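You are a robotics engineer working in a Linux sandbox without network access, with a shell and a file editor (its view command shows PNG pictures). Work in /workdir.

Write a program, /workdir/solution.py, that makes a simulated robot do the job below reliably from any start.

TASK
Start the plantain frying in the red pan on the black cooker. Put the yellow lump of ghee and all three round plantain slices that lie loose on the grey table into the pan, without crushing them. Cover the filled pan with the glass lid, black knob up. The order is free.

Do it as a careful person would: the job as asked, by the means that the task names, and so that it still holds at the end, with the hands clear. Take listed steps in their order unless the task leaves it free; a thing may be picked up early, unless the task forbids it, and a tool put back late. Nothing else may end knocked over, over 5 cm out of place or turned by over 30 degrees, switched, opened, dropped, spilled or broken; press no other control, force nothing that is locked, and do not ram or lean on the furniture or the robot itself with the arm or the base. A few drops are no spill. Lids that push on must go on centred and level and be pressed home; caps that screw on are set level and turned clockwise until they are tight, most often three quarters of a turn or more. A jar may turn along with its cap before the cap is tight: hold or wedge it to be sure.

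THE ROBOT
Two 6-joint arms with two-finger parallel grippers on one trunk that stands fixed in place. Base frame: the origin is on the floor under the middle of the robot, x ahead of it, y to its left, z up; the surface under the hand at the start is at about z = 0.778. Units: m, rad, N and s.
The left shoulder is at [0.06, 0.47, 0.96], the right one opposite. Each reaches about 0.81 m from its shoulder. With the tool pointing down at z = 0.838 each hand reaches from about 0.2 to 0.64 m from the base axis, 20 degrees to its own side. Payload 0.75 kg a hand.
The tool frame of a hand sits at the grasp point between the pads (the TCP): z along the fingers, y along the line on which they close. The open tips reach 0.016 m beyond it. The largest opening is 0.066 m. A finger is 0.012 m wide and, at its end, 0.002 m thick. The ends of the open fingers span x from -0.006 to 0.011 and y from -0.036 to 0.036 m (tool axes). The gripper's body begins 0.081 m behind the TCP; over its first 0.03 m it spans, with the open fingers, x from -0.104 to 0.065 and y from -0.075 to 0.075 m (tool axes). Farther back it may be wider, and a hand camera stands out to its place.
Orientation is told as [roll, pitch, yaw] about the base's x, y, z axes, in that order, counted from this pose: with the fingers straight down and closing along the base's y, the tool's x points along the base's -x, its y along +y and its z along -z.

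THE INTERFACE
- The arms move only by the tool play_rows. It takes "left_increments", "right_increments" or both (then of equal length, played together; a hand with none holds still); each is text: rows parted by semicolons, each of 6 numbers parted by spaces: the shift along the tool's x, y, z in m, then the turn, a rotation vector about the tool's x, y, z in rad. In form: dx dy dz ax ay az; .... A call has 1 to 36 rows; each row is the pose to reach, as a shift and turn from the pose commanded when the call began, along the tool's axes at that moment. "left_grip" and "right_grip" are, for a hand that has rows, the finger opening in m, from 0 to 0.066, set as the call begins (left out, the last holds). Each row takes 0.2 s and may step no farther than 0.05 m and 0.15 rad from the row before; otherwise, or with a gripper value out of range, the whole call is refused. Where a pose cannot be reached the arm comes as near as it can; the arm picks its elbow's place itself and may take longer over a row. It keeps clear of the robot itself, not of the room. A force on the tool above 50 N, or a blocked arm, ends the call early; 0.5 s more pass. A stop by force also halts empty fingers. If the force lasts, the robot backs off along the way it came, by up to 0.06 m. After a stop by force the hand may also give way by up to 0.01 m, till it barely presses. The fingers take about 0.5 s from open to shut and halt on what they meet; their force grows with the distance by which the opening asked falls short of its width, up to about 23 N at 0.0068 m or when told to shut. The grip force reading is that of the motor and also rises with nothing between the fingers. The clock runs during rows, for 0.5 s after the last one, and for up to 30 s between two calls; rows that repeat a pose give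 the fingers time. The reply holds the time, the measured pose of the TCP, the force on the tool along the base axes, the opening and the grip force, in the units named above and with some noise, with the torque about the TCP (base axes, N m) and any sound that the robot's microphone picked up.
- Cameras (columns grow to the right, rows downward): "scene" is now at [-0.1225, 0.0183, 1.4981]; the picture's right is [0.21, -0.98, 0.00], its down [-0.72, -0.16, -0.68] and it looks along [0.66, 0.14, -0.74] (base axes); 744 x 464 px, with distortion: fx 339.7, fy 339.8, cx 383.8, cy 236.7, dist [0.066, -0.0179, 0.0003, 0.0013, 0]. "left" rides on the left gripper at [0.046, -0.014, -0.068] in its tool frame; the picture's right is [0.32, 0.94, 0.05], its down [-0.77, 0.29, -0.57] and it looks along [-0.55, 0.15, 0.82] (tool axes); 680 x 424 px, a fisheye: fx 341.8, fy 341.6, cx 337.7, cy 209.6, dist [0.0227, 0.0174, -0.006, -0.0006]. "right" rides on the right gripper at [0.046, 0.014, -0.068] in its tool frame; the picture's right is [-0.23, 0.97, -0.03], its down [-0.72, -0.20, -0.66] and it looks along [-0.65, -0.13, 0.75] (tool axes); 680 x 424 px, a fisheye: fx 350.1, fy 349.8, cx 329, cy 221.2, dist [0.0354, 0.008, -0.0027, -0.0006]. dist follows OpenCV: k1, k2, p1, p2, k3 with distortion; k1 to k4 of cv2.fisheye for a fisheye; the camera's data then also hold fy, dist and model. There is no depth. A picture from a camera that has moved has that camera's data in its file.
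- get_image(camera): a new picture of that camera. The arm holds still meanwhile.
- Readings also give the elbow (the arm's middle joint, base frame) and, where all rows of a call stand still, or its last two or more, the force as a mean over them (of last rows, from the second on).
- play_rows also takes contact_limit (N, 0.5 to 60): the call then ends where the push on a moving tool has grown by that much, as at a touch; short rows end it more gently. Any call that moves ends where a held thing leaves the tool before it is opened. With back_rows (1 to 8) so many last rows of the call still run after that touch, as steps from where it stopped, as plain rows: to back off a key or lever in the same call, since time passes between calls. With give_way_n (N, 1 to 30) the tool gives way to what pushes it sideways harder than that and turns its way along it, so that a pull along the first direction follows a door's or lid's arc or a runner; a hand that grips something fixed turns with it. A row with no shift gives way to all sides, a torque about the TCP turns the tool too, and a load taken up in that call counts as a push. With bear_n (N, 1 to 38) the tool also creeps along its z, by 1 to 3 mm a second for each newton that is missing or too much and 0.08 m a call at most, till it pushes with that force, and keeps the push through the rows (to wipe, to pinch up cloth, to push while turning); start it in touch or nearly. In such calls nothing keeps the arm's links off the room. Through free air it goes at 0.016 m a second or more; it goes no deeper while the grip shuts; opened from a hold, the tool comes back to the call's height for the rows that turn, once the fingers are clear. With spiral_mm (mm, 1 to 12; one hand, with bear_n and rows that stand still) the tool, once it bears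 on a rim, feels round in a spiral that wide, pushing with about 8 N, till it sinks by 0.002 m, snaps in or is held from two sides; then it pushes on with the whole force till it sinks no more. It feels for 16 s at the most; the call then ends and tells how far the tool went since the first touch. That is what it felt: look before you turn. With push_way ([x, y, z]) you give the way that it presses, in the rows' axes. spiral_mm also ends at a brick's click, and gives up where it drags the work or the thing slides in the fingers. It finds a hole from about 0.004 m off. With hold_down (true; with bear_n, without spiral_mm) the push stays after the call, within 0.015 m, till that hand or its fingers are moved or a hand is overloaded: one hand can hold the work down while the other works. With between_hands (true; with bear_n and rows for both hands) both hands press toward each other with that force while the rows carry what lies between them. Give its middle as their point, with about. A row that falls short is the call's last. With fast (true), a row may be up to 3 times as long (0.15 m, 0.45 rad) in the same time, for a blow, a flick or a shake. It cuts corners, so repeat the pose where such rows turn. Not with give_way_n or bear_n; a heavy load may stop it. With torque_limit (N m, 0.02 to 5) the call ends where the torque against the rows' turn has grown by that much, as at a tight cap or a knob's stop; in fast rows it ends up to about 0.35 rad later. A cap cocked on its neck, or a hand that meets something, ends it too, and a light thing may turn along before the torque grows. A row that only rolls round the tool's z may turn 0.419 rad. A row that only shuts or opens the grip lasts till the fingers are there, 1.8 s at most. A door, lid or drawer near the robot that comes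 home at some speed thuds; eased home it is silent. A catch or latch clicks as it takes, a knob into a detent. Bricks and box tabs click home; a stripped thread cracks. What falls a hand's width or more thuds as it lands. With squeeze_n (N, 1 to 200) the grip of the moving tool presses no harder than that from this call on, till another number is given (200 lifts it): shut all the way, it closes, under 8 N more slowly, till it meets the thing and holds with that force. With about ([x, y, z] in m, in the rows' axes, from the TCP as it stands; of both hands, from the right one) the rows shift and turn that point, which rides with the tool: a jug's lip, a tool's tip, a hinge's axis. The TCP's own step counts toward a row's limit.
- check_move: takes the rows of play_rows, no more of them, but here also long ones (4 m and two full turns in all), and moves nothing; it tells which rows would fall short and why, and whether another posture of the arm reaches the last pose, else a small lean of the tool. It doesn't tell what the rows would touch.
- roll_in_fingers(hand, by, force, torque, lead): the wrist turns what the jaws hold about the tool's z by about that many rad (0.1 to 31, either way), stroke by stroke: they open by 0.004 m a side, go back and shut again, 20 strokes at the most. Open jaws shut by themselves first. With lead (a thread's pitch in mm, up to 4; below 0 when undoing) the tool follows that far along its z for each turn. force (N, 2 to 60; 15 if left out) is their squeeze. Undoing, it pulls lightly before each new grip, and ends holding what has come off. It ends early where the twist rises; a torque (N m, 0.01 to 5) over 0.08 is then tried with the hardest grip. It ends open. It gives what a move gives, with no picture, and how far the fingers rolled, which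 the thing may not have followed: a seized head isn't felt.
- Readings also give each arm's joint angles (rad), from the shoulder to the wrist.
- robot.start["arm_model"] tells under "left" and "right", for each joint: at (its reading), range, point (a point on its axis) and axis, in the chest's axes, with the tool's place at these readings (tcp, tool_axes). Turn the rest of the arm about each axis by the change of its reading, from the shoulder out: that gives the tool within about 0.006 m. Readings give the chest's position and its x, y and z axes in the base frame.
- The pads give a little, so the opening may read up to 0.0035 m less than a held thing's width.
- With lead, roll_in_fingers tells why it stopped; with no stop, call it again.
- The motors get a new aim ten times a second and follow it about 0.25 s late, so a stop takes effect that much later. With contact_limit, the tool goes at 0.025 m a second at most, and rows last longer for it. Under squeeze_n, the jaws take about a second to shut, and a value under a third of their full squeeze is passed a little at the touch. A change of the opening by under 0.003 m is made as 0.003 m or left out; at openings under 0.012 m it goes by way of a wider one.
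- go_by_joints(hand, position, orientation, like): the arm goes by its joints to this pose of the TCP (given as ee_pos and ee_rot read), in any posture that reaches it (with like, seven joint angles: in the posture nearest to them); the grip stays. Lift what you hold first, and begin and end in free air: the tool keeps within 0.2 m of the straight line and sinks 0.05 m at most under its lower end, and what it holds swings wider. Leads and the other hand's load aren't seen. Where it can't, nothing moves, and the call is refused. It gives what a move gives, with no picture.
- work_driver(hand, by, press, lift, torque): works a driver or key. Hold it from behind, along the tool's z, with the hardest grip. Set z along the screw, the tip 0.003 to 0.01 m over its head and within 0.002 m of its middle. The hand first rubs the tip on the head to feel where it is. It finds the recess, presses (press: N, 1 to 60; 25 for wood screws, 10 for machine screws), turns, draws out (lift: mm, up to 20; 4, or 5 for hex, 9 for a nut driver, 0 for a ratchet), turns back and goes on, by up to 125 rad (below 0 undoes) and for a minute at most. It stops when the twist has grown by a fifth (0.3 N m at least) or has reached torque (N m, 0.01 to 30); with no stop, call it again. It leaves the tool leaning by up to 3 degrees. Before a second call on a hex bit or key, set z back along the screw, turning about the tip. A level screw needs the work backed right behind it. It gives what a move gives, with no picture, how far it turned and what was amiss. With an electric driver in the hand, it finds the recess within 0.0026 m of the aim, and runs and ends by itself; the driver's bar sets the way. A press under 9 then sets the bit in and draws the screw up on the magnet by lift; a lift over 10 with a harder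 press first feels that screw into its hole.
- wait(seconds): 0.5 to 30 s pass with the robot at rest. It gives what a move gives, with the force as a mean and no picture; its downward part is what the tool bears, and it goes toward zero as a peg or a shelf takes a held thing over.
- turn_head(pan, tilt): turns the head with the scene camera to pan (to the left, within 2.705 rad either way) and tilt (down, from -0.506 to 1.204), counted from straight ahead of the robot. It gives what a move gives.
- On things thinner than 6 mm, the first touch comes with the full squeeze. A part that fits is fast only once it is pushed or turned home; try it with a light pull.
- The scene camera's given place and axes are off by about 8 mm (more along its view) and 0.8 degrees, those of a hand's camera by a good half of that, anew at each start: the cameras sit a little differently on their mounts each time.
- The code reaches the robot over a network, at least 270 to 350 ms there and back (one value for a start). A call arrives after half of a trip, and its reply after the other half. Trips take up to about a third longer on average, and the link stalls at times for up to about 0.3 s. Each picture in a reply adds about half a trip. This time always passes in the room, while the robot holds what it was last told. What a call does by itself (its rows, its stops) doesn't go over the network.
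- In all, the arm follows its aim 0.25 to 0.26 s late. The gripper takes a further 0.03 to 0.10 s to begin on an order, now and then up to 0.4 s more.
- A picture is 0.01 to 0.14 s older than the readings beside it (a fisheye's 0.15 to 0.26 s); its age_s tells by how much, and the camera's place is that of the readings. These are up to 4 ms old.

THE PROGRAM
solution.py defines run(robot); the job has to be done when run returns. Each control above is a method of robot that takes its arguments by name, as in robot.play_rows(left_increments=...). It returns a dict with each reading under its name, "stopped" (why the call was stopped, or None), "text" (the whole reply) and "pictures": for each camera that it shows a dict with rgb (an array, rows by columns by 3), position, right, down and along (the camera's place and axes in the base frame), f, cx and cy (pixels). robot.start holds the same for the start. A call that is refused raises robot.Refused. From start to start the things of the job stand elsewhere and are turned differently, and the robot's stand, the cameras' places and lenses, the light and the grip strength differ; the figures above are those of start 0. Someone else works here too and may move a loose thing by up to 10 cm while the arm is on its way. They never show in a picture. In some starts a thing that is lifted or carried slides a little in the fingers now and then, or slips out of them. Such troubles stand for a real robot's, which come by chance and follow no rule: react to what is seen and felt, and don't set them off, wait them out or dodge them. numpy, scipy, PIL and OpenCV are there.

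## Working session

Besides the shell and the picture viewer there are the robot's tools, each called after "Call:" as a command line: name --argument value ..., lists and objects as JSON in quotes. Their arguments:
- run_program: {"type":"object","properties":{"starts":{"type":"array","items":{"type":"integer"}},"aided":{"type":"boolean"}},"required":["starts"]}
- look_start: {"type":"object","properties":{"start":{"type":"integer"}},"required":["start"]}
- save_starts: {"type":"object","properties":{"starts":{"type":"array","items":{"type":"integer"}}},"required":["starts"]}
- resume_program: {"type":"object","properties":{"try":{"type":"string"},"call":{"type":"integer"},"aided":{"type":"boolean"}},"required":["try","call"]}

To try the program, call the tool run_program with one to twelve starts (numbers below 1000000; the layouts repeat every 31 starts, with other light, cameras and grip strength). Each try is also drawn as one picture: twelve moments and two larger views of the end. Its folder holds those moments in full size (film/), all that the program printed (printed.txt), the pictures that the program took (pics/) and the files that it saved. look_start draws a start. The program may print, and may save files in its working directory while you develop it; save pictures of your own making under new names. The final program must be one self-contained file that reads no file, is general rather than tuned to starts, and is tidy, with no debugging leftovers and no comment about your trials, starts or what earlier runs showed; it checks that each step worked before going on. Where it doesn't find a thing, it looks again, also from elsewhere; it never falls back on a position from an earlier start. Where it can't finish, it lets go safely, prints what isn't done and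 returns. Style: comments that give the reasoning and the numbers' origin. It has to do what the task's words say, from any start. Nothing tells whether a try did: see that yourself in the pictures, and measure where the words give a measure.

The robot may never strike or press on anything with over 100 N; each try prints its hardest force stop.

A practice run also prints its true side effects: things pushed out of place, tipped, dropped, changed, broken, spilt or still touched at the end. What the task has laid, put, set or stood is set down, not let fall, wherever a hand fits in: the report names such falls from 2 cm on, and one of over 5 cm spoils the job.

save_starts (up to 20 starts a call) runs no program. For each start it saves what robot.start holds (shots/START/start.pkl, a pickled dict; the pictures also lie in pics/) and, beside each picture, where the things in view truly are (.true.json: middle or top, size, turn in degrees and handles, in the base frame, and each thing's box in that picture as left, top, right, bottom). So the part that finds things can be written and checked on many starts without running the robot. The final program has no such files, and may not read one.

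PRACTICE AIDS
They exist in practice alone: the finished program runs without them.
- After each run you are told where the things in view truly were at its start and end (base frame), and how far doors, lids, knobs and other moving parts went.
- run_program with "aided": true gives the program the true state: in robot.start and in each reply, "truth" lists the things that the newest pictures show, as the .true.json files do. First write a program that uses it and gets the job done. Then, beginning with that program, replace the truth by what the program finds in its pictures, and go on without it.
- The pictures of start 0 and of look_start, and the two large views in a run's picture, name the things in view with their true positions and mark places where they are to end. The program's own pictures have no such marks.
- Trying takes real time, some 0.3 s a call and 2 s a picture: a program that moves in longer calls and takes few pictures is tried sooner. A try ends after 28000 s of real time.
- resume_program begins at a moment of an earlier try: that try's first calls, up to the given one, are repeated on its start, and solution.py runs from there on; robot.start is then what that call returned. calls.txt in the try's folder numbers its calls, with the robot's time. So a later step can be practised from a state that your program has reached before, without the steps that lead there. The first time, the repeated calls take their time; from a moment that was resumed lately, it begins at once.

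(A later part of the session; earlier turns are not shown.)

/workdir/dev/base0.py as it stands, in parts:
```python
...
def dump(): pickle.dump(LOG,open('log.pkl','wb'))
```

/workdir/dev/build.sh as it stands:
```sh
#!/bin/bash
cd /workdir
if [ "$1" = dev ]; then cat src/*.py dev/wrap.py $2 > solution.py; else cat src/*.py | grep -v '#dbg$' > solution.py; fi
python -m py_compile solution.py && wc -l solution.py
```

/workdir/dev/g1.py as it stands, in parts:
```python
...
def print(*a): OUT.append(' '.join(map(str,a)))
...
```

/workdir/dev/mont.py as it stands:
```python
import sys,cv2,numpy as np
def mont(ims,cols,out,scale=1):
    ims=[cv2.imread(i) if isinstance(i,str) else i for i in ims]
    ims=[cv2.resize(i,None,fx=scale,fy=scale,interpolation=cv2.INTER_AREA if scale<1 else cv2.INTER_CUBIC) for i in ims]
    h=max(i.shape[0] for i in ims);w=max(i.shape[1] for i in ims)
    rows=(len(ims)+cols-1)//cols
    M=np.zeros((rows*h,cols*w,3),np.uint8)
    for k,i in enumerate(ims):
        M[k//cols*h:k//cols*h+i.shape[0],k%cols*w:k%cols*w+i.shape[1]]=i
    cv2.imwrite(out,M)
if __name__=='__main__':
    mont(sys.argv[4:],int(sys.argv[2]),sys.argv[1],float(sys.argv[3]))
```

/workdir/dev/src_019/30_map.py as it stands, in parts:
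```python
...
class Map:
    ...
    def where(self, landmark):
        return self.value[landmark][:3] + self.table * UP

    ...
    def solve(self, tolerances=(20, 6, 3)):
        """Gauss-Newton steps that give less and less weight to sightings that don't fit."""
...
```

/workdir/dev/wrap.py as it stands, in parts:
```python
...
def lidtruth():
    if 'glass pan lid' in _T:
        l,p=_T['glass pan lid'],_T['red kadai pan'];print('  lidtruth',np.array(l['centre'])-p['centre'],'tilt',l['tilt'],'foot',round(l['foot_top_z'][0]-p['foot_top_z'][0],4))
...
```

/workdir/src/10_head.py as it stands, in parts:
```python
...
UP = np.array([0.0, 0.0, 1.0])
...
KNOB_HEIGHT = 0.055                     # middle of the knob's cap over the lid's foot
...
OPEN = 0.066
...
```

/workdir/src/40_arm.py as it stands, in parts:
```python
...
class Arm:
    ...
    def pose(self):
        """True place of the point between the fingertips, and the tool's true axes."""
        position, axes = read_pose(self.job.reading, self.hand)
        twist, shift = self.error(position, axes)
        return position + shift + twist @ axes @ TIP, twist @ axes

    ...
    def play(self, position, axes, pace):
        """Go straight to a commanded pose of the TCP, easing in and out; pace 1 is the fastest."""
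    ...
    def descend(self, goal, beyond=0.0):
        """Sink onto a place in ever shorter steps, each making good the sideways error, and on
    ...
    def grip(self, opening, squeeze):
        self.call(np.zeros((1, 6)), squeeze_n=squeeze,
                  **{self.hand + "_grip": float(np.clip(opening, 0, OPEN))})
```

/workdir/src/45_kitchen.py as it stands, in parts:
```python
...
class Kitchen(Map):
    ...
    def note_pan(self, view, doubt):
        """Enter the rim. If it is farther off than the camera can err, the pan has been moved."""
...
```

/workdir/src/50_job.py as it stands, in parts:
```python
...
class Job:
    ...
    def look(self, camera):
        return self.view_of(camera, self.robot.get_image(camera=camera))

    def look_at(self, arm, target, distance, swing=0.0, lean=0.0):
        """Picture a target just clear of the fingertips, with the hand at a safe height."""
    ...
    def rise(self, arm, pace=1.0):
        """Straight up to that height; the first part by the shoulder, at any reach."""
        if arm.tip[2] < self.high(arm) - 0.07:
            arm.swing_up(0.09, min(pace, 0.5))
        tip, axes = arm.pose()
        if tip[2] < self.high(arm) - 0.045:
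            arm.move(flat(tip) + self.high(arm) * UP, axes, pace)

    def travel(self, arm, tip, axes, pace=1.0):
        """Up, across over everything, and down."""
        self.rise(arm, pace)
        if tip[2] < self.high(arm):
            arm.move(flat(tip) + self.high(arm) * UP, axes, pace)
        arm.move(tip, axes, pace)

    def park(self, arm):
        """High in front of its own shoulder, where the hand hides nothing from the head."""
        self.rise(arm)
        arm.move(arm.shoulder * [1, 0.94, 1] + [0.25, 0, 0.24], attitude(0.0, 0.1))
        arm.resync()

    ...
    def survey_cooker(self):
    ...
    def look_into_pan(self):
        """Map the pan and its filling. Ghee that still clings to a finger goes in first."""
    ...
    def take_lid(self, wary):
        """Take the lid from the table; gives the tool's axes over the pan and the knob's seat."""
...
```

```bash
cd /workdir; sed -n 1,252p src/20_view.py; cat src/30_map.py
```

```text
# ---------------------------------------------------------------- pictures

class View:
    """A picture, freed of its colour cast, with its camera's lens and place."""

    def __init__(self, camera, picture, reading):
        self.camera = camera
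        self.lens = np.array([[picture["f"], 0, picture["cx"]],
                              [0, picture.get("fy", picture["f"]), picture["cy"]], [0, 0, 1.0]])
        self.distortion = np.array(picture.get("dist", np.zeros(5)), float)
        self.fisheye = picture.get("model") == "fisheye"
        axes = np.column_stack([picture["right"], picture["down"], picture["along"]])
        self.told = np.array(picture["position"], float), Rotation.from_matrix(axes).as_matrix()
        self.origin, self.axes = self.told      # Map.place corrects these
        if camera != "scene":
            self.tool = read_pose(reading, camera)
            self.opening = reading[camera + "_gripper_width"]

        # The table is grey and makes up most of the light pixels in its direction: scale it to 1.
        rgb = picture["rgb"].astype(np.float32)
        rows, columns = np.mgrid[:rgb.shape[0]:6, :rgb.shape[1]:6].reshape(2, -1)
        places = self.on_level(self.rays(np.column_stack([columns, rows])), TABLE_Z)
        sample = rgb[rows, columns]
        light = sample.min(axis=1) >= 0.5 * np.percentile(sample.min(axis=1), 95)
        table = light & on_table(places)
        self.rgb = rgb / np.median(sample[table if table.sum() > 150 else light], axis=0)
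        self.grey = self.rgb.mean(axis=2)
        self.free = np.ones(self.grey.shape, np.float32)    # 0 where a finger hides the room

    def pixels(self, local):
        """Pixels of points given in the camera's own axes."""
        x, y, z = np.moveaxis(local, -1, 0)
        k = self.distortion
        if self.fisheye:
            r = np.hypot(x, y) + 1e-12
            t = np.minimum(np.arctan2(r, z), 1.5)
            scale = t * np.polyval([k[3], k[2], k[1], k[0], 1], t * t) / r
            u, v = x * scale, y * scale
        else:
            x, y = x / z, y / z
            s = x * x + y * y
            scale = np.polyval([k[4], k[1], k[0], 1], np.minimum(s, 2.5))
            u = x * scale + 2 * k[2] * x * y + k[3] * (s + 2 * x * x)
            v = y * scale + 2 * k[3] * x * y + k[2] * (s + 2 * y * y)
        return np.stack([u, v], -1) * self.lens.diagonal()[:2] + self.lens[:2, 2]

    def rays(self, pixels):
        """Unit rays through pixels, in the camera's own axes."""
        undistort = cv2.fisheye.undistortPoints if self.fisheye else cv2.undistortPoints
        ideal = undistort(np.array(pixels, float).reshape(-1, 1, 2), self.lens, self.distortion)
        return unit(np.column_stack([ideal[:, 0], np.ones(len(ideal))]))

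    def rays_to(self, points):
        return unit((np.asarray(points) - self.origin) @ self.axes)

    def on_level(self, rays, z):
        """Where rays meet the level plane at height z."""
        ways = rays @ self.axes.T
        return self.origin + ways * (z - self.origin[2]) / np.minimum(ways[..., 2:], -0.02)

    def sample(self, image, points):
        """An image's values at a two-dimensional array of places; 0 outside the picture."""
        return cv2.remap(image, self.pixels(self.rays_to(points)).astype(np.float32), None,
                         cv2.INTER_LINEAR)

    def sees(self, points):
        return self.sample(self.free, points) > 0.99

    def finger_pixels(self, side):
        position, axes = self.true_tool
        return self.pixels(self.rays_to(position + finger_outline(side, self.opening) @ axes.T))

    def mask_fingers(self):
        self.free[:] = 1
        for side in (1, -1):
            corners = np.rint(self.finger_pixels(side)).astype(np.int32)
            for i in range(0, len(corners) - 4, 4):
                cv2.fillConvexPoly(self.free, cv2.convexHull(corners[i:i + 8]), 0)
        self.free = cv2.erode(self.free, np.ones((9, 9), np.uint8))


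def level_grid(centre, half, step, yaw=0.0):
    """Square grid of places round a centre; sampling a view there gives a plan view."""
    ticks = np.arange(-round(half / step), round(half / step) + 1) * step
    return (centre + ticks[:, None, None] * heading(yaw)
            + ticks[None, :, None] * heading(yaw + np.pi / 2))


def patches(mask, least):
    """The connected parts of a mask that have at least so many pixels."""
    count, labels, stats, _ = cv2.connectedComponentsWithStats(mask.astype(np.uint8))
    return [labels == i for i in range(1, count) if stats[i, cv2.CC_STAT_AREA] >= least]


def outline_of(patch):
    contours, _ = cv2.findContours(patch.astype(np.uint8), cv2.RETR_EXTERNAL,
                                   cv2.CHAIN_APPROX_NONE)
    return max(contours, key=len)[:, 0]


class Blob:
    """A yellow patch of a picture, measured as a flat thing on the surface behind it."""

    def __init__(self, view, patch, yellow, surface):
        hull = cv2.convexHull(outline_of(patch))
        filled = cv2.fillConvexPoly(np.zeros(patch.shape, np.uint8), hull, 1)
        rays = view.rays(outline_of(filled))
        self.support, level = surface(view, rays.mean(axis=0))
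        self.outline = view.on_level(rays, level + FOOD_MIDDLE)
        middle = self.outline.mean(axis=0)
        m = cv2.moments((1000 * (self.outline - middle)[:, :2]).astype(np.float32))
        area = max(m["m00"], 1.0)
        self.centre = middle + np.array([m["m10"], m["m01"], 0.0]) / area / 1000
        spread = np.linalg.eigvalsh([[m["mu20"], m["mu11"]], [m["mu11"], m["mu02"]]]) / area
        self.short, self.long = 4 * np.sqrt(np.maximum(spread, 0.01)) / 1000    # as an ellipse
        self.ray = view.rays_to(self.centre)
        self.steepness = unit(view.origin - self.centre)[2]
        self.yellow = np.percentile(yellow[patch], 75)
        self.solid = patch.sum() / filled.sum()

        # Loose food has only grey or black round it, unlike a part of a jar or a nut in a bowl.
        around = (self.centre + 1.45 * (self.outline - self.centre))[None]
        self.alone = np.percentile(view.sample(yellow, around), 70) < 0.03 + 0.1 * self.yellow
        # On the table, black right beside it is the cooker or the pan, which may hide a part.
        cut = self.support == "table" and (
            (view.sample(view.grey, around) < 0.3) & view.sees(around)).mean() > 0.12
        grown = cv2.dilate(filled, np.ones((5, 5), np.uint8)) > 0
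        self.whole = not cut and view.free[grown].all() and grown[1:-1, 1:-1].sum() == grown.sum()

    def is_lump(self):
        """Whether it has a slice's or the ghee's size and their plump, convex shape."""
        return (self.short > 0.024 and self.long < min(1.9 * self.short, 0.072) and self.solid > 0.8
                and self.alone)


def yellowness(view):
    """Lack of blue as a share of the brightness: under 0.06 for the table, 0.1 to 0.5 for a
    slice and more for the ghee. Red, green and dark things count as 0."""
    red, green, blue = cv2.split(cv2.GaussianBlur(view.rgb, (0, 0), 1.0))
    bright = (red + green) / 2
    share = (bright - blue) / np.maximum(bright, 0.7)
    return share * ((green > 0.55 * red) & (green < 1.25 * red) & (bright > 0.4))


def find_food(view, surface):
    """Yellow blobs no larger than a lump of food; surface names what a ray meets, and its level."""
    yellow = yellowness(view)
    blobs = []
    for patch in patches(yellow > 0.065, 15):
        # A blurred edge truly lies about where the colour has fallen to half.
        cores = patches(patch & (yellow > 0.45 * np.percentile(yellow[patch], 75)), 15)
        blobs += [Blob(view, core, yellow, surface) for core in cores]
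    return [blob for blob in blobs
            if blob.long < 0.1 and blob.short > 0.01 and blob.yellow > 0.085
            and on_table(blob.centre)]


def find_knobs(view, guess, span):
    """Middles and widths of round black blobs of the knob's size with light all round them."""
    step = span / 300
    grid = level_grid(guess, span, step)
    dark = (view.sample(cv2.GaussianBlur(view.grey, (0, 0), 0.8), grid) < 0.58) & view.sees(grid)
    # A disc of half the knob's width fits neither into the cord nor into the pan's handles.
    disc = cv2.getStructuringElement(cv2.MORPH_ELLIPSE, (int(KNOB_WIDTH / 2 / step) | 1,) * 2)
    knobs = []
    for patch in patches(cv2.morphologyEx(dark.astype(np.uint8), cv2.MORPH_OPEN, disc), disc.size):
        places = grid[patch]
        sight = unit(places.mean(axis=0) - view.origin)
        away = unit(flat(sight))
        across = np.cross(UP, away)
        width, length = np.ptp(places @ across), np.ptp(places @ away)
        # The neck shows on the near side, so go by the far edge. The cap's edge is rounded
        # by 5 mm, which a slanting view draws out.
        far = (places @ away).max() - 0.005 * (1 / -sight[2] - 1)
        centre = ((far - width / 2) * away + ((places @ across).min() + width / 2) * across
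                  + guess[2] * UP)
        around = circle(centre, np.array([1.4 * width]))
        seen = view.sees(around)
        if (0.7 < width / KNOB_WIDTH < 1.35 and 0.75 < length / width < 3
                and view.sees(circle(centre, np.array([0.6 * width]))).all()
                and seen.mean() > 0.4 and (view.sample(view.grey, around)[seen] > 0.6).mean() > 0.7):
            knobs.append((centre, width))
    return knobs


ANGLES = np.linspace(0, 2 * np.pi, 120, endpoint=False)


def circle(centre, radii):
    """Places on level circles, as an array of angles by radii."""
    ways = np.column_stack([np.cos(ANGLES), np.sin(ANGLES), np.zeros_like(ANGLES)])
    return centre + ways[:, None, :] * np.asarray(radii)[..., None]


def brightening(view, lines):
    """On each line of places, where dark turns to light, and whether it does so clearly."""
    values = np.minimum(view.sample(view.grey, lines), 0.9)
    slope = ndimage.gaussian_filter1d(values, 1.5, axis=1, order=1, mode="nearest")
    rows, best = np.arange(len(lines)), slope.argmax(axis=1)
    last = lines.shape[1] - 1
    before = values[rows, np.maximum(best - 8, 0)]
    after = ndimage.maximum_filter1d(values, 9, axis=1)[rows, np.minimum(best + 4, last)]
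    clear = ((after - before > 0.13) & (before < 0.55) & (best > 1) & (best < last - 1)
             & view.sees(lines).all(axis=1))
    return lines[rows, best], clear


def search_ring(view, guess, radii, span):
    """Centre and radius of the bright ring round a dark disc that fits the picture best."""
    step = 0.002
    grid = level_grid(guess, span + max(radii) + 0.01, step)
    plan = np.minimum(view.sample(view.grey, grid), 0.6)
    seen = cv2.erode(view.sees(grid).astype(np.uint8), np.ones((7, 7), np.uint8))
    slopes = [ndimage.gaussian_filter(plan, 1.0, order=order) * seen for order in ((1, 0), (0, 1))]
    strength = np.maximum(np.hypot(*slopes), 0.03)          # every clear edge counts alike
    near = np.linalg.norm(grid - guess, axis=2) <= span
    best = (-1.0, guess, radii[0])
    for radius in radii:
        offsets = level_grid(np.zeros(3), radius + 0.008, step)
        distance = np.linalg.norm(offsets, axis=2) + 1e-9
        band = np.exp(-0.5 * ((distance - radius + step) / step) ** 2)
        score = sum(cv2.filter2D(slopes[i] / strength, -1, band * offsets[..., i] / distance)
                    for i in (0, 1)) / band.sum() * near
        if score.max() > best[0]:
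            best = (score.max(), grid.reshape(-1, 3)[score.argmax()], radius)
    return best[1:]


def trace_ring(view, centre, radius, slack):
    """Places on the inner edge of a bright ring that lies within slack of a circle."""
    # Second harmonics allow for the oval that a slightly tilted camera makes of a circle.
    basis = np.column_stack([np.ones_like(ANGLES), np.cos(ANGLES), np.sin(ANGLES),
                             np.cos(2 * ANGLES), np.sin(2 * ANGLES)])
    shape = np.zeros(5)
    for window in (slack, 0.005):
        offsets = np.arange(-window, window, 0.0005)
        places, clear = brightening(view, circle(centre, radius + (basis @ shape)[:, None] + offsets))
        excess = np.linalg.norm(places - centre, axis=1) - radius
        for scale in np.geomspace(window, 0.001, 8):
            weighted = basis.T * clear / (1 + ((excess - basis @ shape) / scale) ** 2) ** 2
            shape = np.linalg.solve(weighted @ basis + np.diag([0.01, 0.01, 0.01, 0.3, 0.3]),
                                    weighted @ excess)
    return places[clear & (abs(excess - basis @ shape) < 0.0015)]


def fit_circle(places):
    terms = np.column_stack([2 * places[:, :2], np.ones(len(places))])
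    x, y, rest = np.linalg.lstsq(terms, (places[:, :2] ** 2).sum(axis=1), rcond=None)[0]
    return np.array([x, y, places[0, 2]]), np.sqrt(rest + x * x + y * y)


def find_band(view, guess, span):
# ---------------------------------------------------------------- the map

class Touch:
    """The moment at which a hand's fingertips rest on the table; the map takes it like a view."""

    def __init__(self, hand, reading):
        self.camera = hand
        self.tool = self.told = read_pose(reading, hand)
        self.opening = reading[hand + "_gripper_width"]


class Map:
    """Least-squares estimate of the things' places and of the cameras' and arms' errors."""

    PIXEL = 0.003       # the angle of one pixel, taken as the error of a sighting

    def __init__(self, arms):
        self.arms = arms
        self.value, self.prior = {}, {}
        self.sightings = {}                 # view: [(kind, landmark, rays)]
        self.latest = {}                    # hand: its newest view in the map
        # A camera's error is a turn and a shift, of the sizes that the robot's data state.
        self.add("scene", np.zeros(6), [0.012] * 3 + [0.008, 0.008, 0.012])
        for hand in arms:
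            self.add((hand, "mount"), np.zeros(6), [0.008] * 3 + [0.005] * 3)
            # An arm's error is an offset of each joint, largest in the wrist, and a sag.
            self.add((hand, "arm"), np.zeros(9), [0.02] * 3 + [0.045] * 3 + [0.003, 0.003, 0.006])
        self.add("table", [TABLE_Z], [0.04])

    def add(self, name, value, spread):
        self.value[name] = np.array(value, float)
        self.prior[name] = np.array(value, float), np.array(spread, float)

    def landmark(self, place, height, height_spread, extra=0.0, extra_spread=1.0):
        """A new landmark: x, y, its height over the table and a radius or a direction."""
        name = len(self.value)
        self.add(name, [place[0], place[1], height, extra], [0.1, 0.1, height_spread, extra_spread])
        return name

    @property
    def table(self):
        return self.value["table"][0]

    def where(self, landmark):
        return self.value[landmark][:3] + self.table * UP

    def extra(self, landmark):
        return self.value[landmark][3]

    def arm_error(self, hand, twists, view=None):
        """Turn and shift from the read pose of the TCP to its true pose."""
        offsets = self.value[hand, "arm"]
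        error = twists @ (offsets[:6] + self.value.get(view, 0.0))
        return turn(error[:3]), error[3:] + offsets[6:]

    def place(self, view):
        """Put a view's camera where the map now holds it to have been."""
        origin, axes = view.told
        if view.camera == "scene":
            error = self.value["scene"]
            view.origin, view.axes = origin + axes @ error[3:], axes @ turn(error[:3])
            return
        position, tool = view.tool
        if not hasattr(view, "twists"):
            view.twists = self.arms[view.camera].twists(position, tool)
        twist, shift = self.arm_error(view.camera, view.twists, view)
        mount = self.value[view.camera, "mount"]
        view.true_tool = position + shift, twist @ tool
        view.origin = position + shift + twist @ (origin - position + tool @ mount[3:])
        view.axes = twist @ axes @ turn(mount[:3])

    def note(self, view, kind, landmark, rays):
        if view not in self.sightings and view.camera != "scene":
            # The joints' play makes each posture's error a little different.
            self.add(view, np.zeros(6), [0.0015] * 3 + [0.008, 0.006, 0.008])
            self.latest[view.camera] = view
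        self.sightings.setdefault(view, []).append((kind, landmark, rays))

    def misfits(self, view):
        """For each sighting of a view, how far it is from the map, in standard errors."""
        self.place(view)
        misfits = []
        for kind, landmark, rays in self.sightings[view]:
            if kind == "point":
                misfit = (view.rays_to(self.where(landmark)) - rays) / self.PIXEL
                misfit /= np.hypot(1, 0.001 / self.PIXEL    # a lump's middle is vague by 1 mm
                                   / np.linalg.norm(self.where(landmark) - view.origin))
            elif kind == "width":
                distance = np.linalg.norm(self.where(landmark) - view.origin)
                misfit = np.array([self.extra(landmark) / distance - rays]) / (2 * self.PIXEL)
            elif kind in ("tips", "touch"):
                position, tool = view.true_tool
                ends = np.array([finger_outline(side, view.opening)[:4] for side in (1, -1)])
                ends = position + ends @ tool.T
                misfit = ((view.rays_to(ends[:, 0]) - rays).ravel() / self.PIXEL if kind == "tips"
                          else np.array([ends[..., 2].min() - self.table]) / 0.0007)
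            else:
                middle, extra = self.where(landmark), self.extra(landmark)
                places = view.on_level(rays, middle[2])
                if kind == "ring":
                    off = np.linalg.norm(places - middle, axis=1) - extra
                else:
                    off = (places - middle) @ heading(extra - (kind == "right edge") * np.pi / 2)
                # Neighbouring places on a curve err alike; ten of them count as one.
                misfit = off / np.linalg.norm(places - view.origin, axis=1) / self.PIXEL / 10 ** 0.5
            misfits.append(misfit)
        return misfits

    def solve(self, tolerances=(20, 6, 3)):
        """Gauss-Newton steps that give less and less weight to sightings that don't fit."""
        ends = np.cumsum([len(value) for value in self.value.values()])
        slots = {name: np.arange(end - len(value), end)
                 for (name, value), end in zip(self.value.items(), ends)}
        mean, spread = (np.concatenate([prior[i] for prior in self.prior.values()]) for i in (0, 1))
        for tolerance in tolerances:
            normal = np.diag(spread ** -2.0)
            gradient = (np.concatenate(list(self.value.values())) - mean) / spread ** 2
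            for view, sightings in self.sightings.items():
                names = ["scene"] if view.camera == "scene" else [
                    (view.camera, "arm"), (view.camera, "mount"), view]
                names += dict.fromkeys(["table"] + [s[1] for s in sightings if s[1] is not None])
                misfits = self.misfits(view)
                weight = np.concatenate([np.full(len(m), 1 / (1 + m @ m / tolerance ** 2))
                                         for m in misfits])
                misfit, slopes = np.concatenate(misfits), []
                for name in names:
                    for i in range(len(self.value[name])):
                        self.value[name][i] += 1e-5
                        slopes.append((np.concatenate(self.misfits(view)) - misfit) / 1e-5)
                        self.value[name][i] -= 1e-5
                slopes, used = np.array(slopes), np.concatenate([slots[name] for name in names])
                normal[np.ix_(used, used)] += slopes * weight @ slopes.T
                gradient[used] += slopes * weight @ misfit
            step = np.linalg.solve(normal, gradient)
            for name, slot in slots.items():
                self.value[name] -= step[slot]
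        for view in self.sightings:
            self.place(view)
```

```bash
cd /workdir; cat > dev/lidwatch.py <<'EOF'

def _run(robot):
    job=Job(robot);job.survey_cooker();job.look_into_pan();world=job.map;arm=job.left
    view=job.look_at(job.right,world.where(world.pan),0.38,0.45,0.4)
    print('  watch',view.origin-world.where(world.pan),job.right.tip-world.where(world.pan))
    world.note_pan(view,0.05);world.solve()
    D=[]
    def both(tag):
        vs=[job.look('scene'),job.look('right')]
        print('  both',tag);lidtruth()
        D.append((tag,[dict(camera=v.camera,i=None,origin=v.origin,axes=v.axes,free=v.free>0) for v in vs],len(_LOG),world.where(world.pan),arm.pose(),dict(_T)))
        pickle.dump(D,open('both.pkl','wb'))
    both('bare')
    over,seat=job.take_lid(False)
    job.rise(arm,0.6)
    both('bare2')
    goal = world.where(world.pan) + KNOB_HEIGHT * UP - over @ seat
    job.travel(arm, goal + 0.05 * UP, over, 0.7)
    both('hover')
    arm.descend(goal+0.012*UP)
    both('low')
    arm.descend(goal,0.025)
    both('touch')
    for off in ([0.006,0.002,0],[-0.009,-0.003,0]):
        try:
            tip,axes=arm.pose()
            position,frame=arm.command
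            for k in range(4):
                arm.play(arm.command[0]+(0.04 if k==0 else 0.015)*UP,frame,0.2)
                print('  up',arm.tip-tip,'F',job.reading['left_force'])
                if arm.tip[2]-tip[2]>0.008: break
            both('lifted')
            arm.descend(goal+off,0.025)
            both('touch2')
        except Trouble as t: print('Trouble',t)
    arm.grip(OPEN,200);job.park(arm)
    both('end')
EOF
dev/build.sh dev dev/lidwatch.py; python -c "import solution"; rm -f trace.txt
```

```text
1740 solution.py
```

Call:
run_program --starts '[78]' --aided true

```text
start 78: the program ran to its end; ended at 114 s after 88 calls; force stops 0; side effects: none; picture: runs/024_start78/film.png
truly, at the start (base frame, m): ghee lump middle [0.656, -0.071, 0.782]; red kadai pan middle [0.427, 0.022, 0.879], turned -144.0 degrees; plantain slice middle [0.665, -0.15, 0.778]; plantain slice middle [0.65, -0.223, 0.78]; plantain slice middle [0.717, -0.103, 0.778]; glass pan lid middle [0.435, 0.533, 0.804], turned 174.0 degrees; lock key middle [0.334, -0.099, 0.832], slid to -0.0 (shut 0.0, open 0.001); timer key middle [0.358, -0.097, 0.832], slid to -0.0 (shut 0.0, open 0.001); down key middle [0.381, -0.094, 0.832], slid to -0.0 (shut 0.0, open 0.001); induction cooker middle [0.419, 0.066, 0.803], turned 6.0 degrees
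truly, at the end (base frame, m): ghee lump middle [0.656, -0.071, 0.782]; red kadai pan middle [0.43, 0.016, 0.879], turned -142.0 degrees; plantain slice middle [0.665, -0.15, 0.778]; plantain slice middle [0.65, -0.223, 0.78]; plantain slice middle [0.717, -0.103, 0.778]; glass pan lid middle [0.422, 0.015, 0.929], turned 73.0 degrees; down key middle [0.381, -0.094, 0.832], slid to -0.0 (shut 0.0, open 0.001); timer key middle [0.358, -0.097, 0.832], slid to -0.0 (shut 0.0, open 0.001); lock key middle [0.334, -0.099, 0.832], slid to -0.0 (shut 0.0, open 0.001); up key middle [0.495, -0.083, 0.832], slid to -0.0 (shut 0.0, open 0.001); menu key middle [0.519, -0.081, 0.832], slid to -0.0 (shut 0.0, open 0.001); power key middle [0.545, -0.078, 0.832], slid to -0.0 (shut 0.0, open 0.001); induction cooker middle [0.419, 0.066, 0.803], turned 6.0 degrees; induction cooker cord middle [0.434, 0.524, 0.798]
truly, parts that move: lock key slides from 0 (shut) to 1 (open) mm: -0 at the start, -0 to -0 on the way, -0 at the end; timer key slides from 0 (shut) to 1 (open) mm: -0 at the start, -0 to -0 on the way, -0 at the end; down key slides from 0 (shut) to 1 (open) mm: -0 at the start, -0 to -0 on the way, -0 at the end; up key slides from 0 (shut) to 1 (open) mm: -0 at the start, -0 to -0 on the way, -0 at the end; menu key slides from 0 (shut) to 1 (open) mm: -0 at the start, -0 to -0 on the way, -0 at the end; power key slides from 0 (shut) to 1 (open) mm: -0 at the start, -0 to -0 on the way, -0 at the end; kitchen scale tare button slides from 0 (shut) to 2 (open) mm: -0 at the start, -0 to -0 on the way, -0 at the end; socket switch turns from -8 (shut) to 8 (open) degrees: 8 at the start, 8 to 8 on the way, 8 at the end
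```

```bash
cd /workdir; cat dev/pics.py; grep -n "watch" runs/024_start78/trace.txt; awk '/both bare2/{f=1} f' runs/024_start78/trace.txt | cut -c1-175 | head -100
```

```text
import sys,pickle,re
sys.path.insert(0,'/workdir/dev')
from mont import mont
# usage: pics.py cols scale crop(0/1) run:pic,pic,a-b ...
cols,scale,crop=int(sys.argv[1]),float(sys.argv[2]),int(sys.argv[3]);ims=[]
import cv2
for a in sys.argv[4:]:
    d,l=a.split(':');P=[r['pictures'] for n,k,r in pickle.load(open('/workdir/runs/'+d.replace('_','_start')+'/log.pkl','rb')) if n=='get_image']
    for t in l.split(','):
        t=list(map(int,t.split('-')))
        for i in range(t[0],t[-1]+1):
            c,p=list(P[i-1].items())[0];im=p['rgb'][...,::-1].copy()
            if crop: im=(im[110:370,220:560] if c=='scene' else im[0:260,170:510]).copy()
            cv2.putText(im,'%s:%d'%(d,i),(3,14),0,.5,(0,255,0),1);ims.append(im)
mont(ims,cols,'/workdir/dev/m1.png',scale)
20:  watch [-0.0508 -0.2396  0.2602] [-0.0183 -0.1775  0.2016]
  both bare2
  lidtruth [0.027 0.507 0.121] tilt 7 foot 0.122
      . 59.1 l 29 cmd [0.4233 0.0154 1.0618] err [  0.4   2.5 -20.8] [1.9 1.5 0.3] b -0.7 w 0.0398 32.8 q [0.88, 0.501, 0.0, 0.979, 0.04, 1.223, 0.017] None
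      . 60.6 l 3 cmd [0.4239 0.0157 1.0121] err [ -0.2   1.5 -22. ] [ 2.   1.6 -0.1] b -1.9 w 0.0398 33.5 q [0.881, 0.506, 0.0, 1.14, 0.044, 1.061, 0.01] None
  [pic 15 call 38 scene]
  [pic 16 call 39 right]
  both hover
  lidtruth [-0.003 -0.002  0.076] tilt 2 foot 0.086
      . 62.6 l 1 cmd [0.4248 0.0136 1.0028] err [ -0.4   2.3 -14.9] [ 1.3  1.  -0. ] b -0.7 w 0.0398 32.8 q [0.881, 0.506, 0.0, 1.148, 0.044, 1.045, 0.01] None
      . 63.9 l 1 cmd [0.4251 0.0129 0.9948] err [ -1.4   2.9 -17.5] [1.8 1.2 0.1] b -1.0 w 0.0398 32.7 q [0.883, 0.524, 0.0, 1.148, 0.042, 1.047, 0.012] None
      . 64.9 l 1 cmd [0.4251 0.0128 0.9918] err [ -1.5   3.4 -20. ] [ 2.   1.5 -0. ] b -1.0 w 0.0398 32.7 q [0.883, 0.532, 0.0, 1.148, 0.042, 1.049, 0.012] None
  [pic 17 call 43 scene]
  [pic 18 call 44 right]
  both low
  lidtruth [-0.003 -0.002  0.059] tilt 3 foot 0.068
      . 67.0 l 1 cmd [0.4265 0.0114 0.9863] err [ -2.1   3.3 -17.1] [1.8 1.4 0. ] b -0.4 w 0.0398 33.0 q [0.883, 0.539, 0.0, 1.148, 0.042, 1.042, 0.012] None
      . 68.3 l 1 cmd [0.4271 0.0115 0.9823] err [ -2.8   3.2 -17.4] [ 1.8  1.4 -0.1] b -0.1 w 0.0398 32.3 q [0.883, 0.546, 0.0, 1.148, 0.044, 1.042, 0.012] None
      . 69.3 l 1 cmd [0.4271 0.0114 0.9793] err [ -3.1   3.3 -15.2] [ 1.7  1.4 -0.1] b 1.1 w 0.0398 32.1 q [0.883, 0.548, 0.0, 1.148, 0.045, 1.042, 0.012] None
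      . 70.4 l 1 cmd [0.4272 0.0114 0.9764] err [ -2.6   3.  -13.1] [ 1.5  1.1 -0. ] b 1.5 w 0.0394 32.1 q [0.883, 0.55, 0.0, 1.148, 0.044, 1.04, 0.012] None
      . 71.5 l 1 cmd [0.4272 0.0113 0.9734] err [ -2.4   3.1 -10.6] [ 1.3  1.  -0. ] b 2.7 w 0.0394 32.2 q [0.883, 0.552, 0.0, 1.147, 0.044, 1.04, 0.012] None
      . 72.5 l 1 cmd [0.4273 0.0112 0.9704] err [-2.3  3.4 -7.9] [ 1.1  0.8 -0.1] b 3.0 w 0.0394 32.2 q [0.883, 0.552, 0.0, 1.147, 0.042, 1.04, 0.01] None
      . 73.5 l 1 cmd [0.4273 0.0112 0.9674] err [-2.3  3.4 -5. ] [ 1.   0.5 -0.1] b 4.5 w 0.0394 31.9 q [0.883, 0.552, 0.0, 1.147, 0.042, 1.04, 0.01] None
  [pic 19 call 52 scene]
  [pic 20 call 53 right]
  both touch
  lidtruth [-0.002 -0.002  0.05 ] tilt 2 foot 0.06
      . 77.1 l 7 cmd [0.4273 0.0112 1.0074] err [ -2.6   3.1 -20.5] [ 1.9  1.5 -0.3] b -1.3 w 0.0394 32.4 q [0.883, 0.562, 0.0, 1.04, 0.044, 1.162, 0.012] None
  up [-0.0002  0.0003  0.0245] F [-18.1, 22.7, -14.6]
  [pic 21 call 55 scene]
  [pic 22 call 56 right]
  both lifted
  lidtruth [-0.003 -0.002  0.074] tilt 2 foot 0.084
      . 79.5 l 2 cmd [0.4337 0.0127 0.9928] err [ -4.3   2.9 -18.9] [ 1.9  1.6 -0.3] b -0.5 w 0.0394 32.2 q [0.874, 0.586, 0.0, 1.038, 0.044, 1.157, 0.014] None
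      . 80.5 l 1 cmd [0.4356 0.0128 0.986 ] err [ -4.9   2.7 -20.4] [ 2.1  1.7 -0.3] b -0.5 w 0.0394 31.7 q [0.874, 0.602, 0.0, 1.037, 0.04, 1.154, 0.017] None
      . 81.6 l 1 cmd [0.4364 0.0128 0.9831] err [ -5.4   2.1 -17.3] [ 1.8  1.6 -0.2] b 1.0 w 0.0394 31.6 q [0.874, 0.602, 0.0, 1.037, 0.042, 1.152, 0.019] None
      . 82.6 l 1 cmd [0.4368 0.0134 0.9801] err [ -5.4   1.4 -15.9] [ 1.6  1.4 -0.3] b 0.6 w 0.0394 31.2 q [0.874, 0.604, 0.0, 1.037, 0.042, 1.15, 0.019] None
      . 83.7 l 1 cmd [0.4369 0.0133 0.9771] err [ -5.9   1.5 -13.4] [ 1.5  1.3 -0.2] b 1.4 w 0.0394 32.1 q [0.874, 0.606, 0.0, 1.037, 0.042, 1.152, 0.019] None
      . 84.7 l 1 cmd [0.4369 0.0133 0.9741] err [ -5.7   1.2 -10.7] [ 1.2  1.1 -0.3] b 2.6 w 0.0394 31.5 q [0.874, 0.607, 0.0, 1.035, 0.042, 1.15, 0.019] None
      . 85.8 l 1 cmd [0.437  0.0132 0.9711] err [ -5.6   1.5 -10.7] [ 1.4  1.  -0.4] b 1.7 w 0.0394 31.3 q [0.874, 0.613, 0.0, 1.035, 0.038, 1.152, 0.019] None
      . 86.9 l 1 cmd [0.437  0.0131 0.9681] err [-4.2  0.7 -8.3] [ 1.2  0.4 -0.6] b 2.4 w 0.0394 31.4 q [0.874, 0.618, 0.0, 1.03, 0.035, 1.148, 0.016] None
      . 87.9 l 1 cmd [0.4371 0.0131 0.9652] err [-3.8  0.4 -5.6] [ 1.   0.2 -0.6] b 2.7 w 0.0394 31.1 q [0.874, 0.62, 0.0, 1.025, 0.035, 1.152, 0.014] None
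      . 89.0 l 1 cmd [0.4371 0.013  0.9622] err [-3.2  0.1 -3.4] [ 0.9 -0.1 -0.9] b 3.5 w 0.0394 30.7 q [0.874, 0.623, 0.0, 1.025, 0.035, 1.148, 0.007] None
  [pic 23 call 67 scene]
  [pic 24 call 68 right]
  both touch2
  lidtruth [0.002 0.001 0.047] tilt 0 foot 0.061
      . 92.5 l 7 cmd [0.4371 0.013  1.0022] err [ -3.3   1.9 -20.7] [ 1.7  1.5 -0.5] b -2.0 w 0.0394 31.2 q [0.869, 0.641, 0.0, 0.911, 0.042, 1.274, 0.017] None
  up [-0.0003  0.0023  0.0227] F [-16.9, 19.4, -14.2]
  [pic 25 call 70 scene]
  [pic 26 call 71 right]
  both lifted
  lidtruth [0.001 0.001 0.07 ] tilt 1 foot 0.082
      . 94.8 l 2 cmd [0.4255 0.0075 0.9908] err [ -1.9   3.3 -19.3] [ 1.8  1.5 -0.1] b -1.4 w 0.0394 30.8 q [0.888, 0.658, 0.0, 0.904, 0.04, 1.299, 0.021] None
      . 95.9 l 1 cmd [0.419  0.0058 0.9854] err [ -1.8   2.8 -17.5] [ 1.7  1.3 -0.1] b -0.3 w 0.0394 31.3 q [0.899, 0.663, 0.0, 0.902, 0.038, 1.314, 0.023] None
      . 97.0 l 1 cmd [0.4187 0.0061 0.982 ] err [ -1.7   2.2 -14.1] [1.2 1.1 0. ] b -0.7 w 0.0394 31.4 q [0.899, 0.665, 0.0, 0.899, 0.04, 1.316, 0.024] None
      . 98.0 l 1 cmd [0.4186 0.0068 0.9786] err [ -1.6   1.4 -10.9] [ 0.9  0.8 -0. ] b 0.5 w 0.0394 31.2 q [0.899, 0.667, 0.0, 0.899, 0.04, 1.316, 0.026] None
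      . 99.1 l 1 cmd [0.4186 0.0076 0.9753] err [ -2.6   1.6 -11.7] [1.  1.1 0. ] b 1.3 w 0.0394 31.2 q [0.899, 0.674, 0.0, 0.899, 0.042, 1.323, 0.028] None
      . 100.1 l 1 cmd [0.4187 0.0075 0.9723] err [-2.   1.  -9.1] [0.6 0.7 0.1] b 1.3 w 0.0394 30.9 q [0.899, 0.674, 0.0, 0.897, 0.042, 1.319, 0.028] None
      . 101.2 l 1 cmd [0.4187 0.0074 0.9693] err [-2.   1.5 -6.9] [0.6 0.7 0.2] b 2.3 w 0.0394 30.9 q [0.899, 0.675, 0.0, 0.899, 0.042, 1.321, 0.03] None
      . 102.3 l 1 cmd [0.4188 0.0074 0.9664] err [-1.9  1.2 -4. ] [0.3 0.5 0.2] b 3.0 w 0.0394 31.3 q [0.899, 0.675, 0.0, 0.899, 0.042, 1.319, 0.03] None
      . 103.4 l 1 cmd [0.4188 0.0073 0.9634] err [-1.8  1.2 -1.3] [0.1 0.3 0.3] b 4.2 w 0.0394 31.0 q [0.899, 0.679, 0.0, 0.894, 0.042, 1.321, 0.031] None
  [pic 27 call 81 scene]
  [pic 28 call 82 right]
  both touch2
  lidtruth [-0.012 -0.002  0.051] tilt 2 foot 0.062
      . 105.7 l 1 cmd [0.4188 0.0073 0.9634] err [-1.2  1.2 -6. ] [0.6 0.5 0.1] b 1.8 w 0.066 0.0 q [0.899, 0.686, 0.0, 0.894, 0.038, 1.323, 0.026] None
      . 107.8 l 6 cmd [0.4142 0.0131 1.053 ] err [  0.9  -0.6 -32.6] [2.8 2.1 0.1] b -3.9 w 0.066 0.0 q [0.897, 0.574, 0.0, 0.901, 0.038, 1.321, 0.026] None
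      . 112.0 l 16 cmd [0.3127 0.4331 1.215 ] err [  4.8  -1.5 -10. ] [0.1 2.  0. ] b -2.8 w 0.066 0.1 q [0.124, -0.276, 0.0, 1.367, 0.035, 1.958, 0.127] None
  [pic 29 call 87 scene]
  [pic 30 call 88 right]
  both end
  lidtruth [-0.008 -0.001  0.05 ] tilt 3 foot 0.056
```

```bash
cd /workdir; python dev/pics.py 4 1.3 1 024_78:6,16,18,20,24,28,30,15,19,23,27,29
```

```text
(no output)
```

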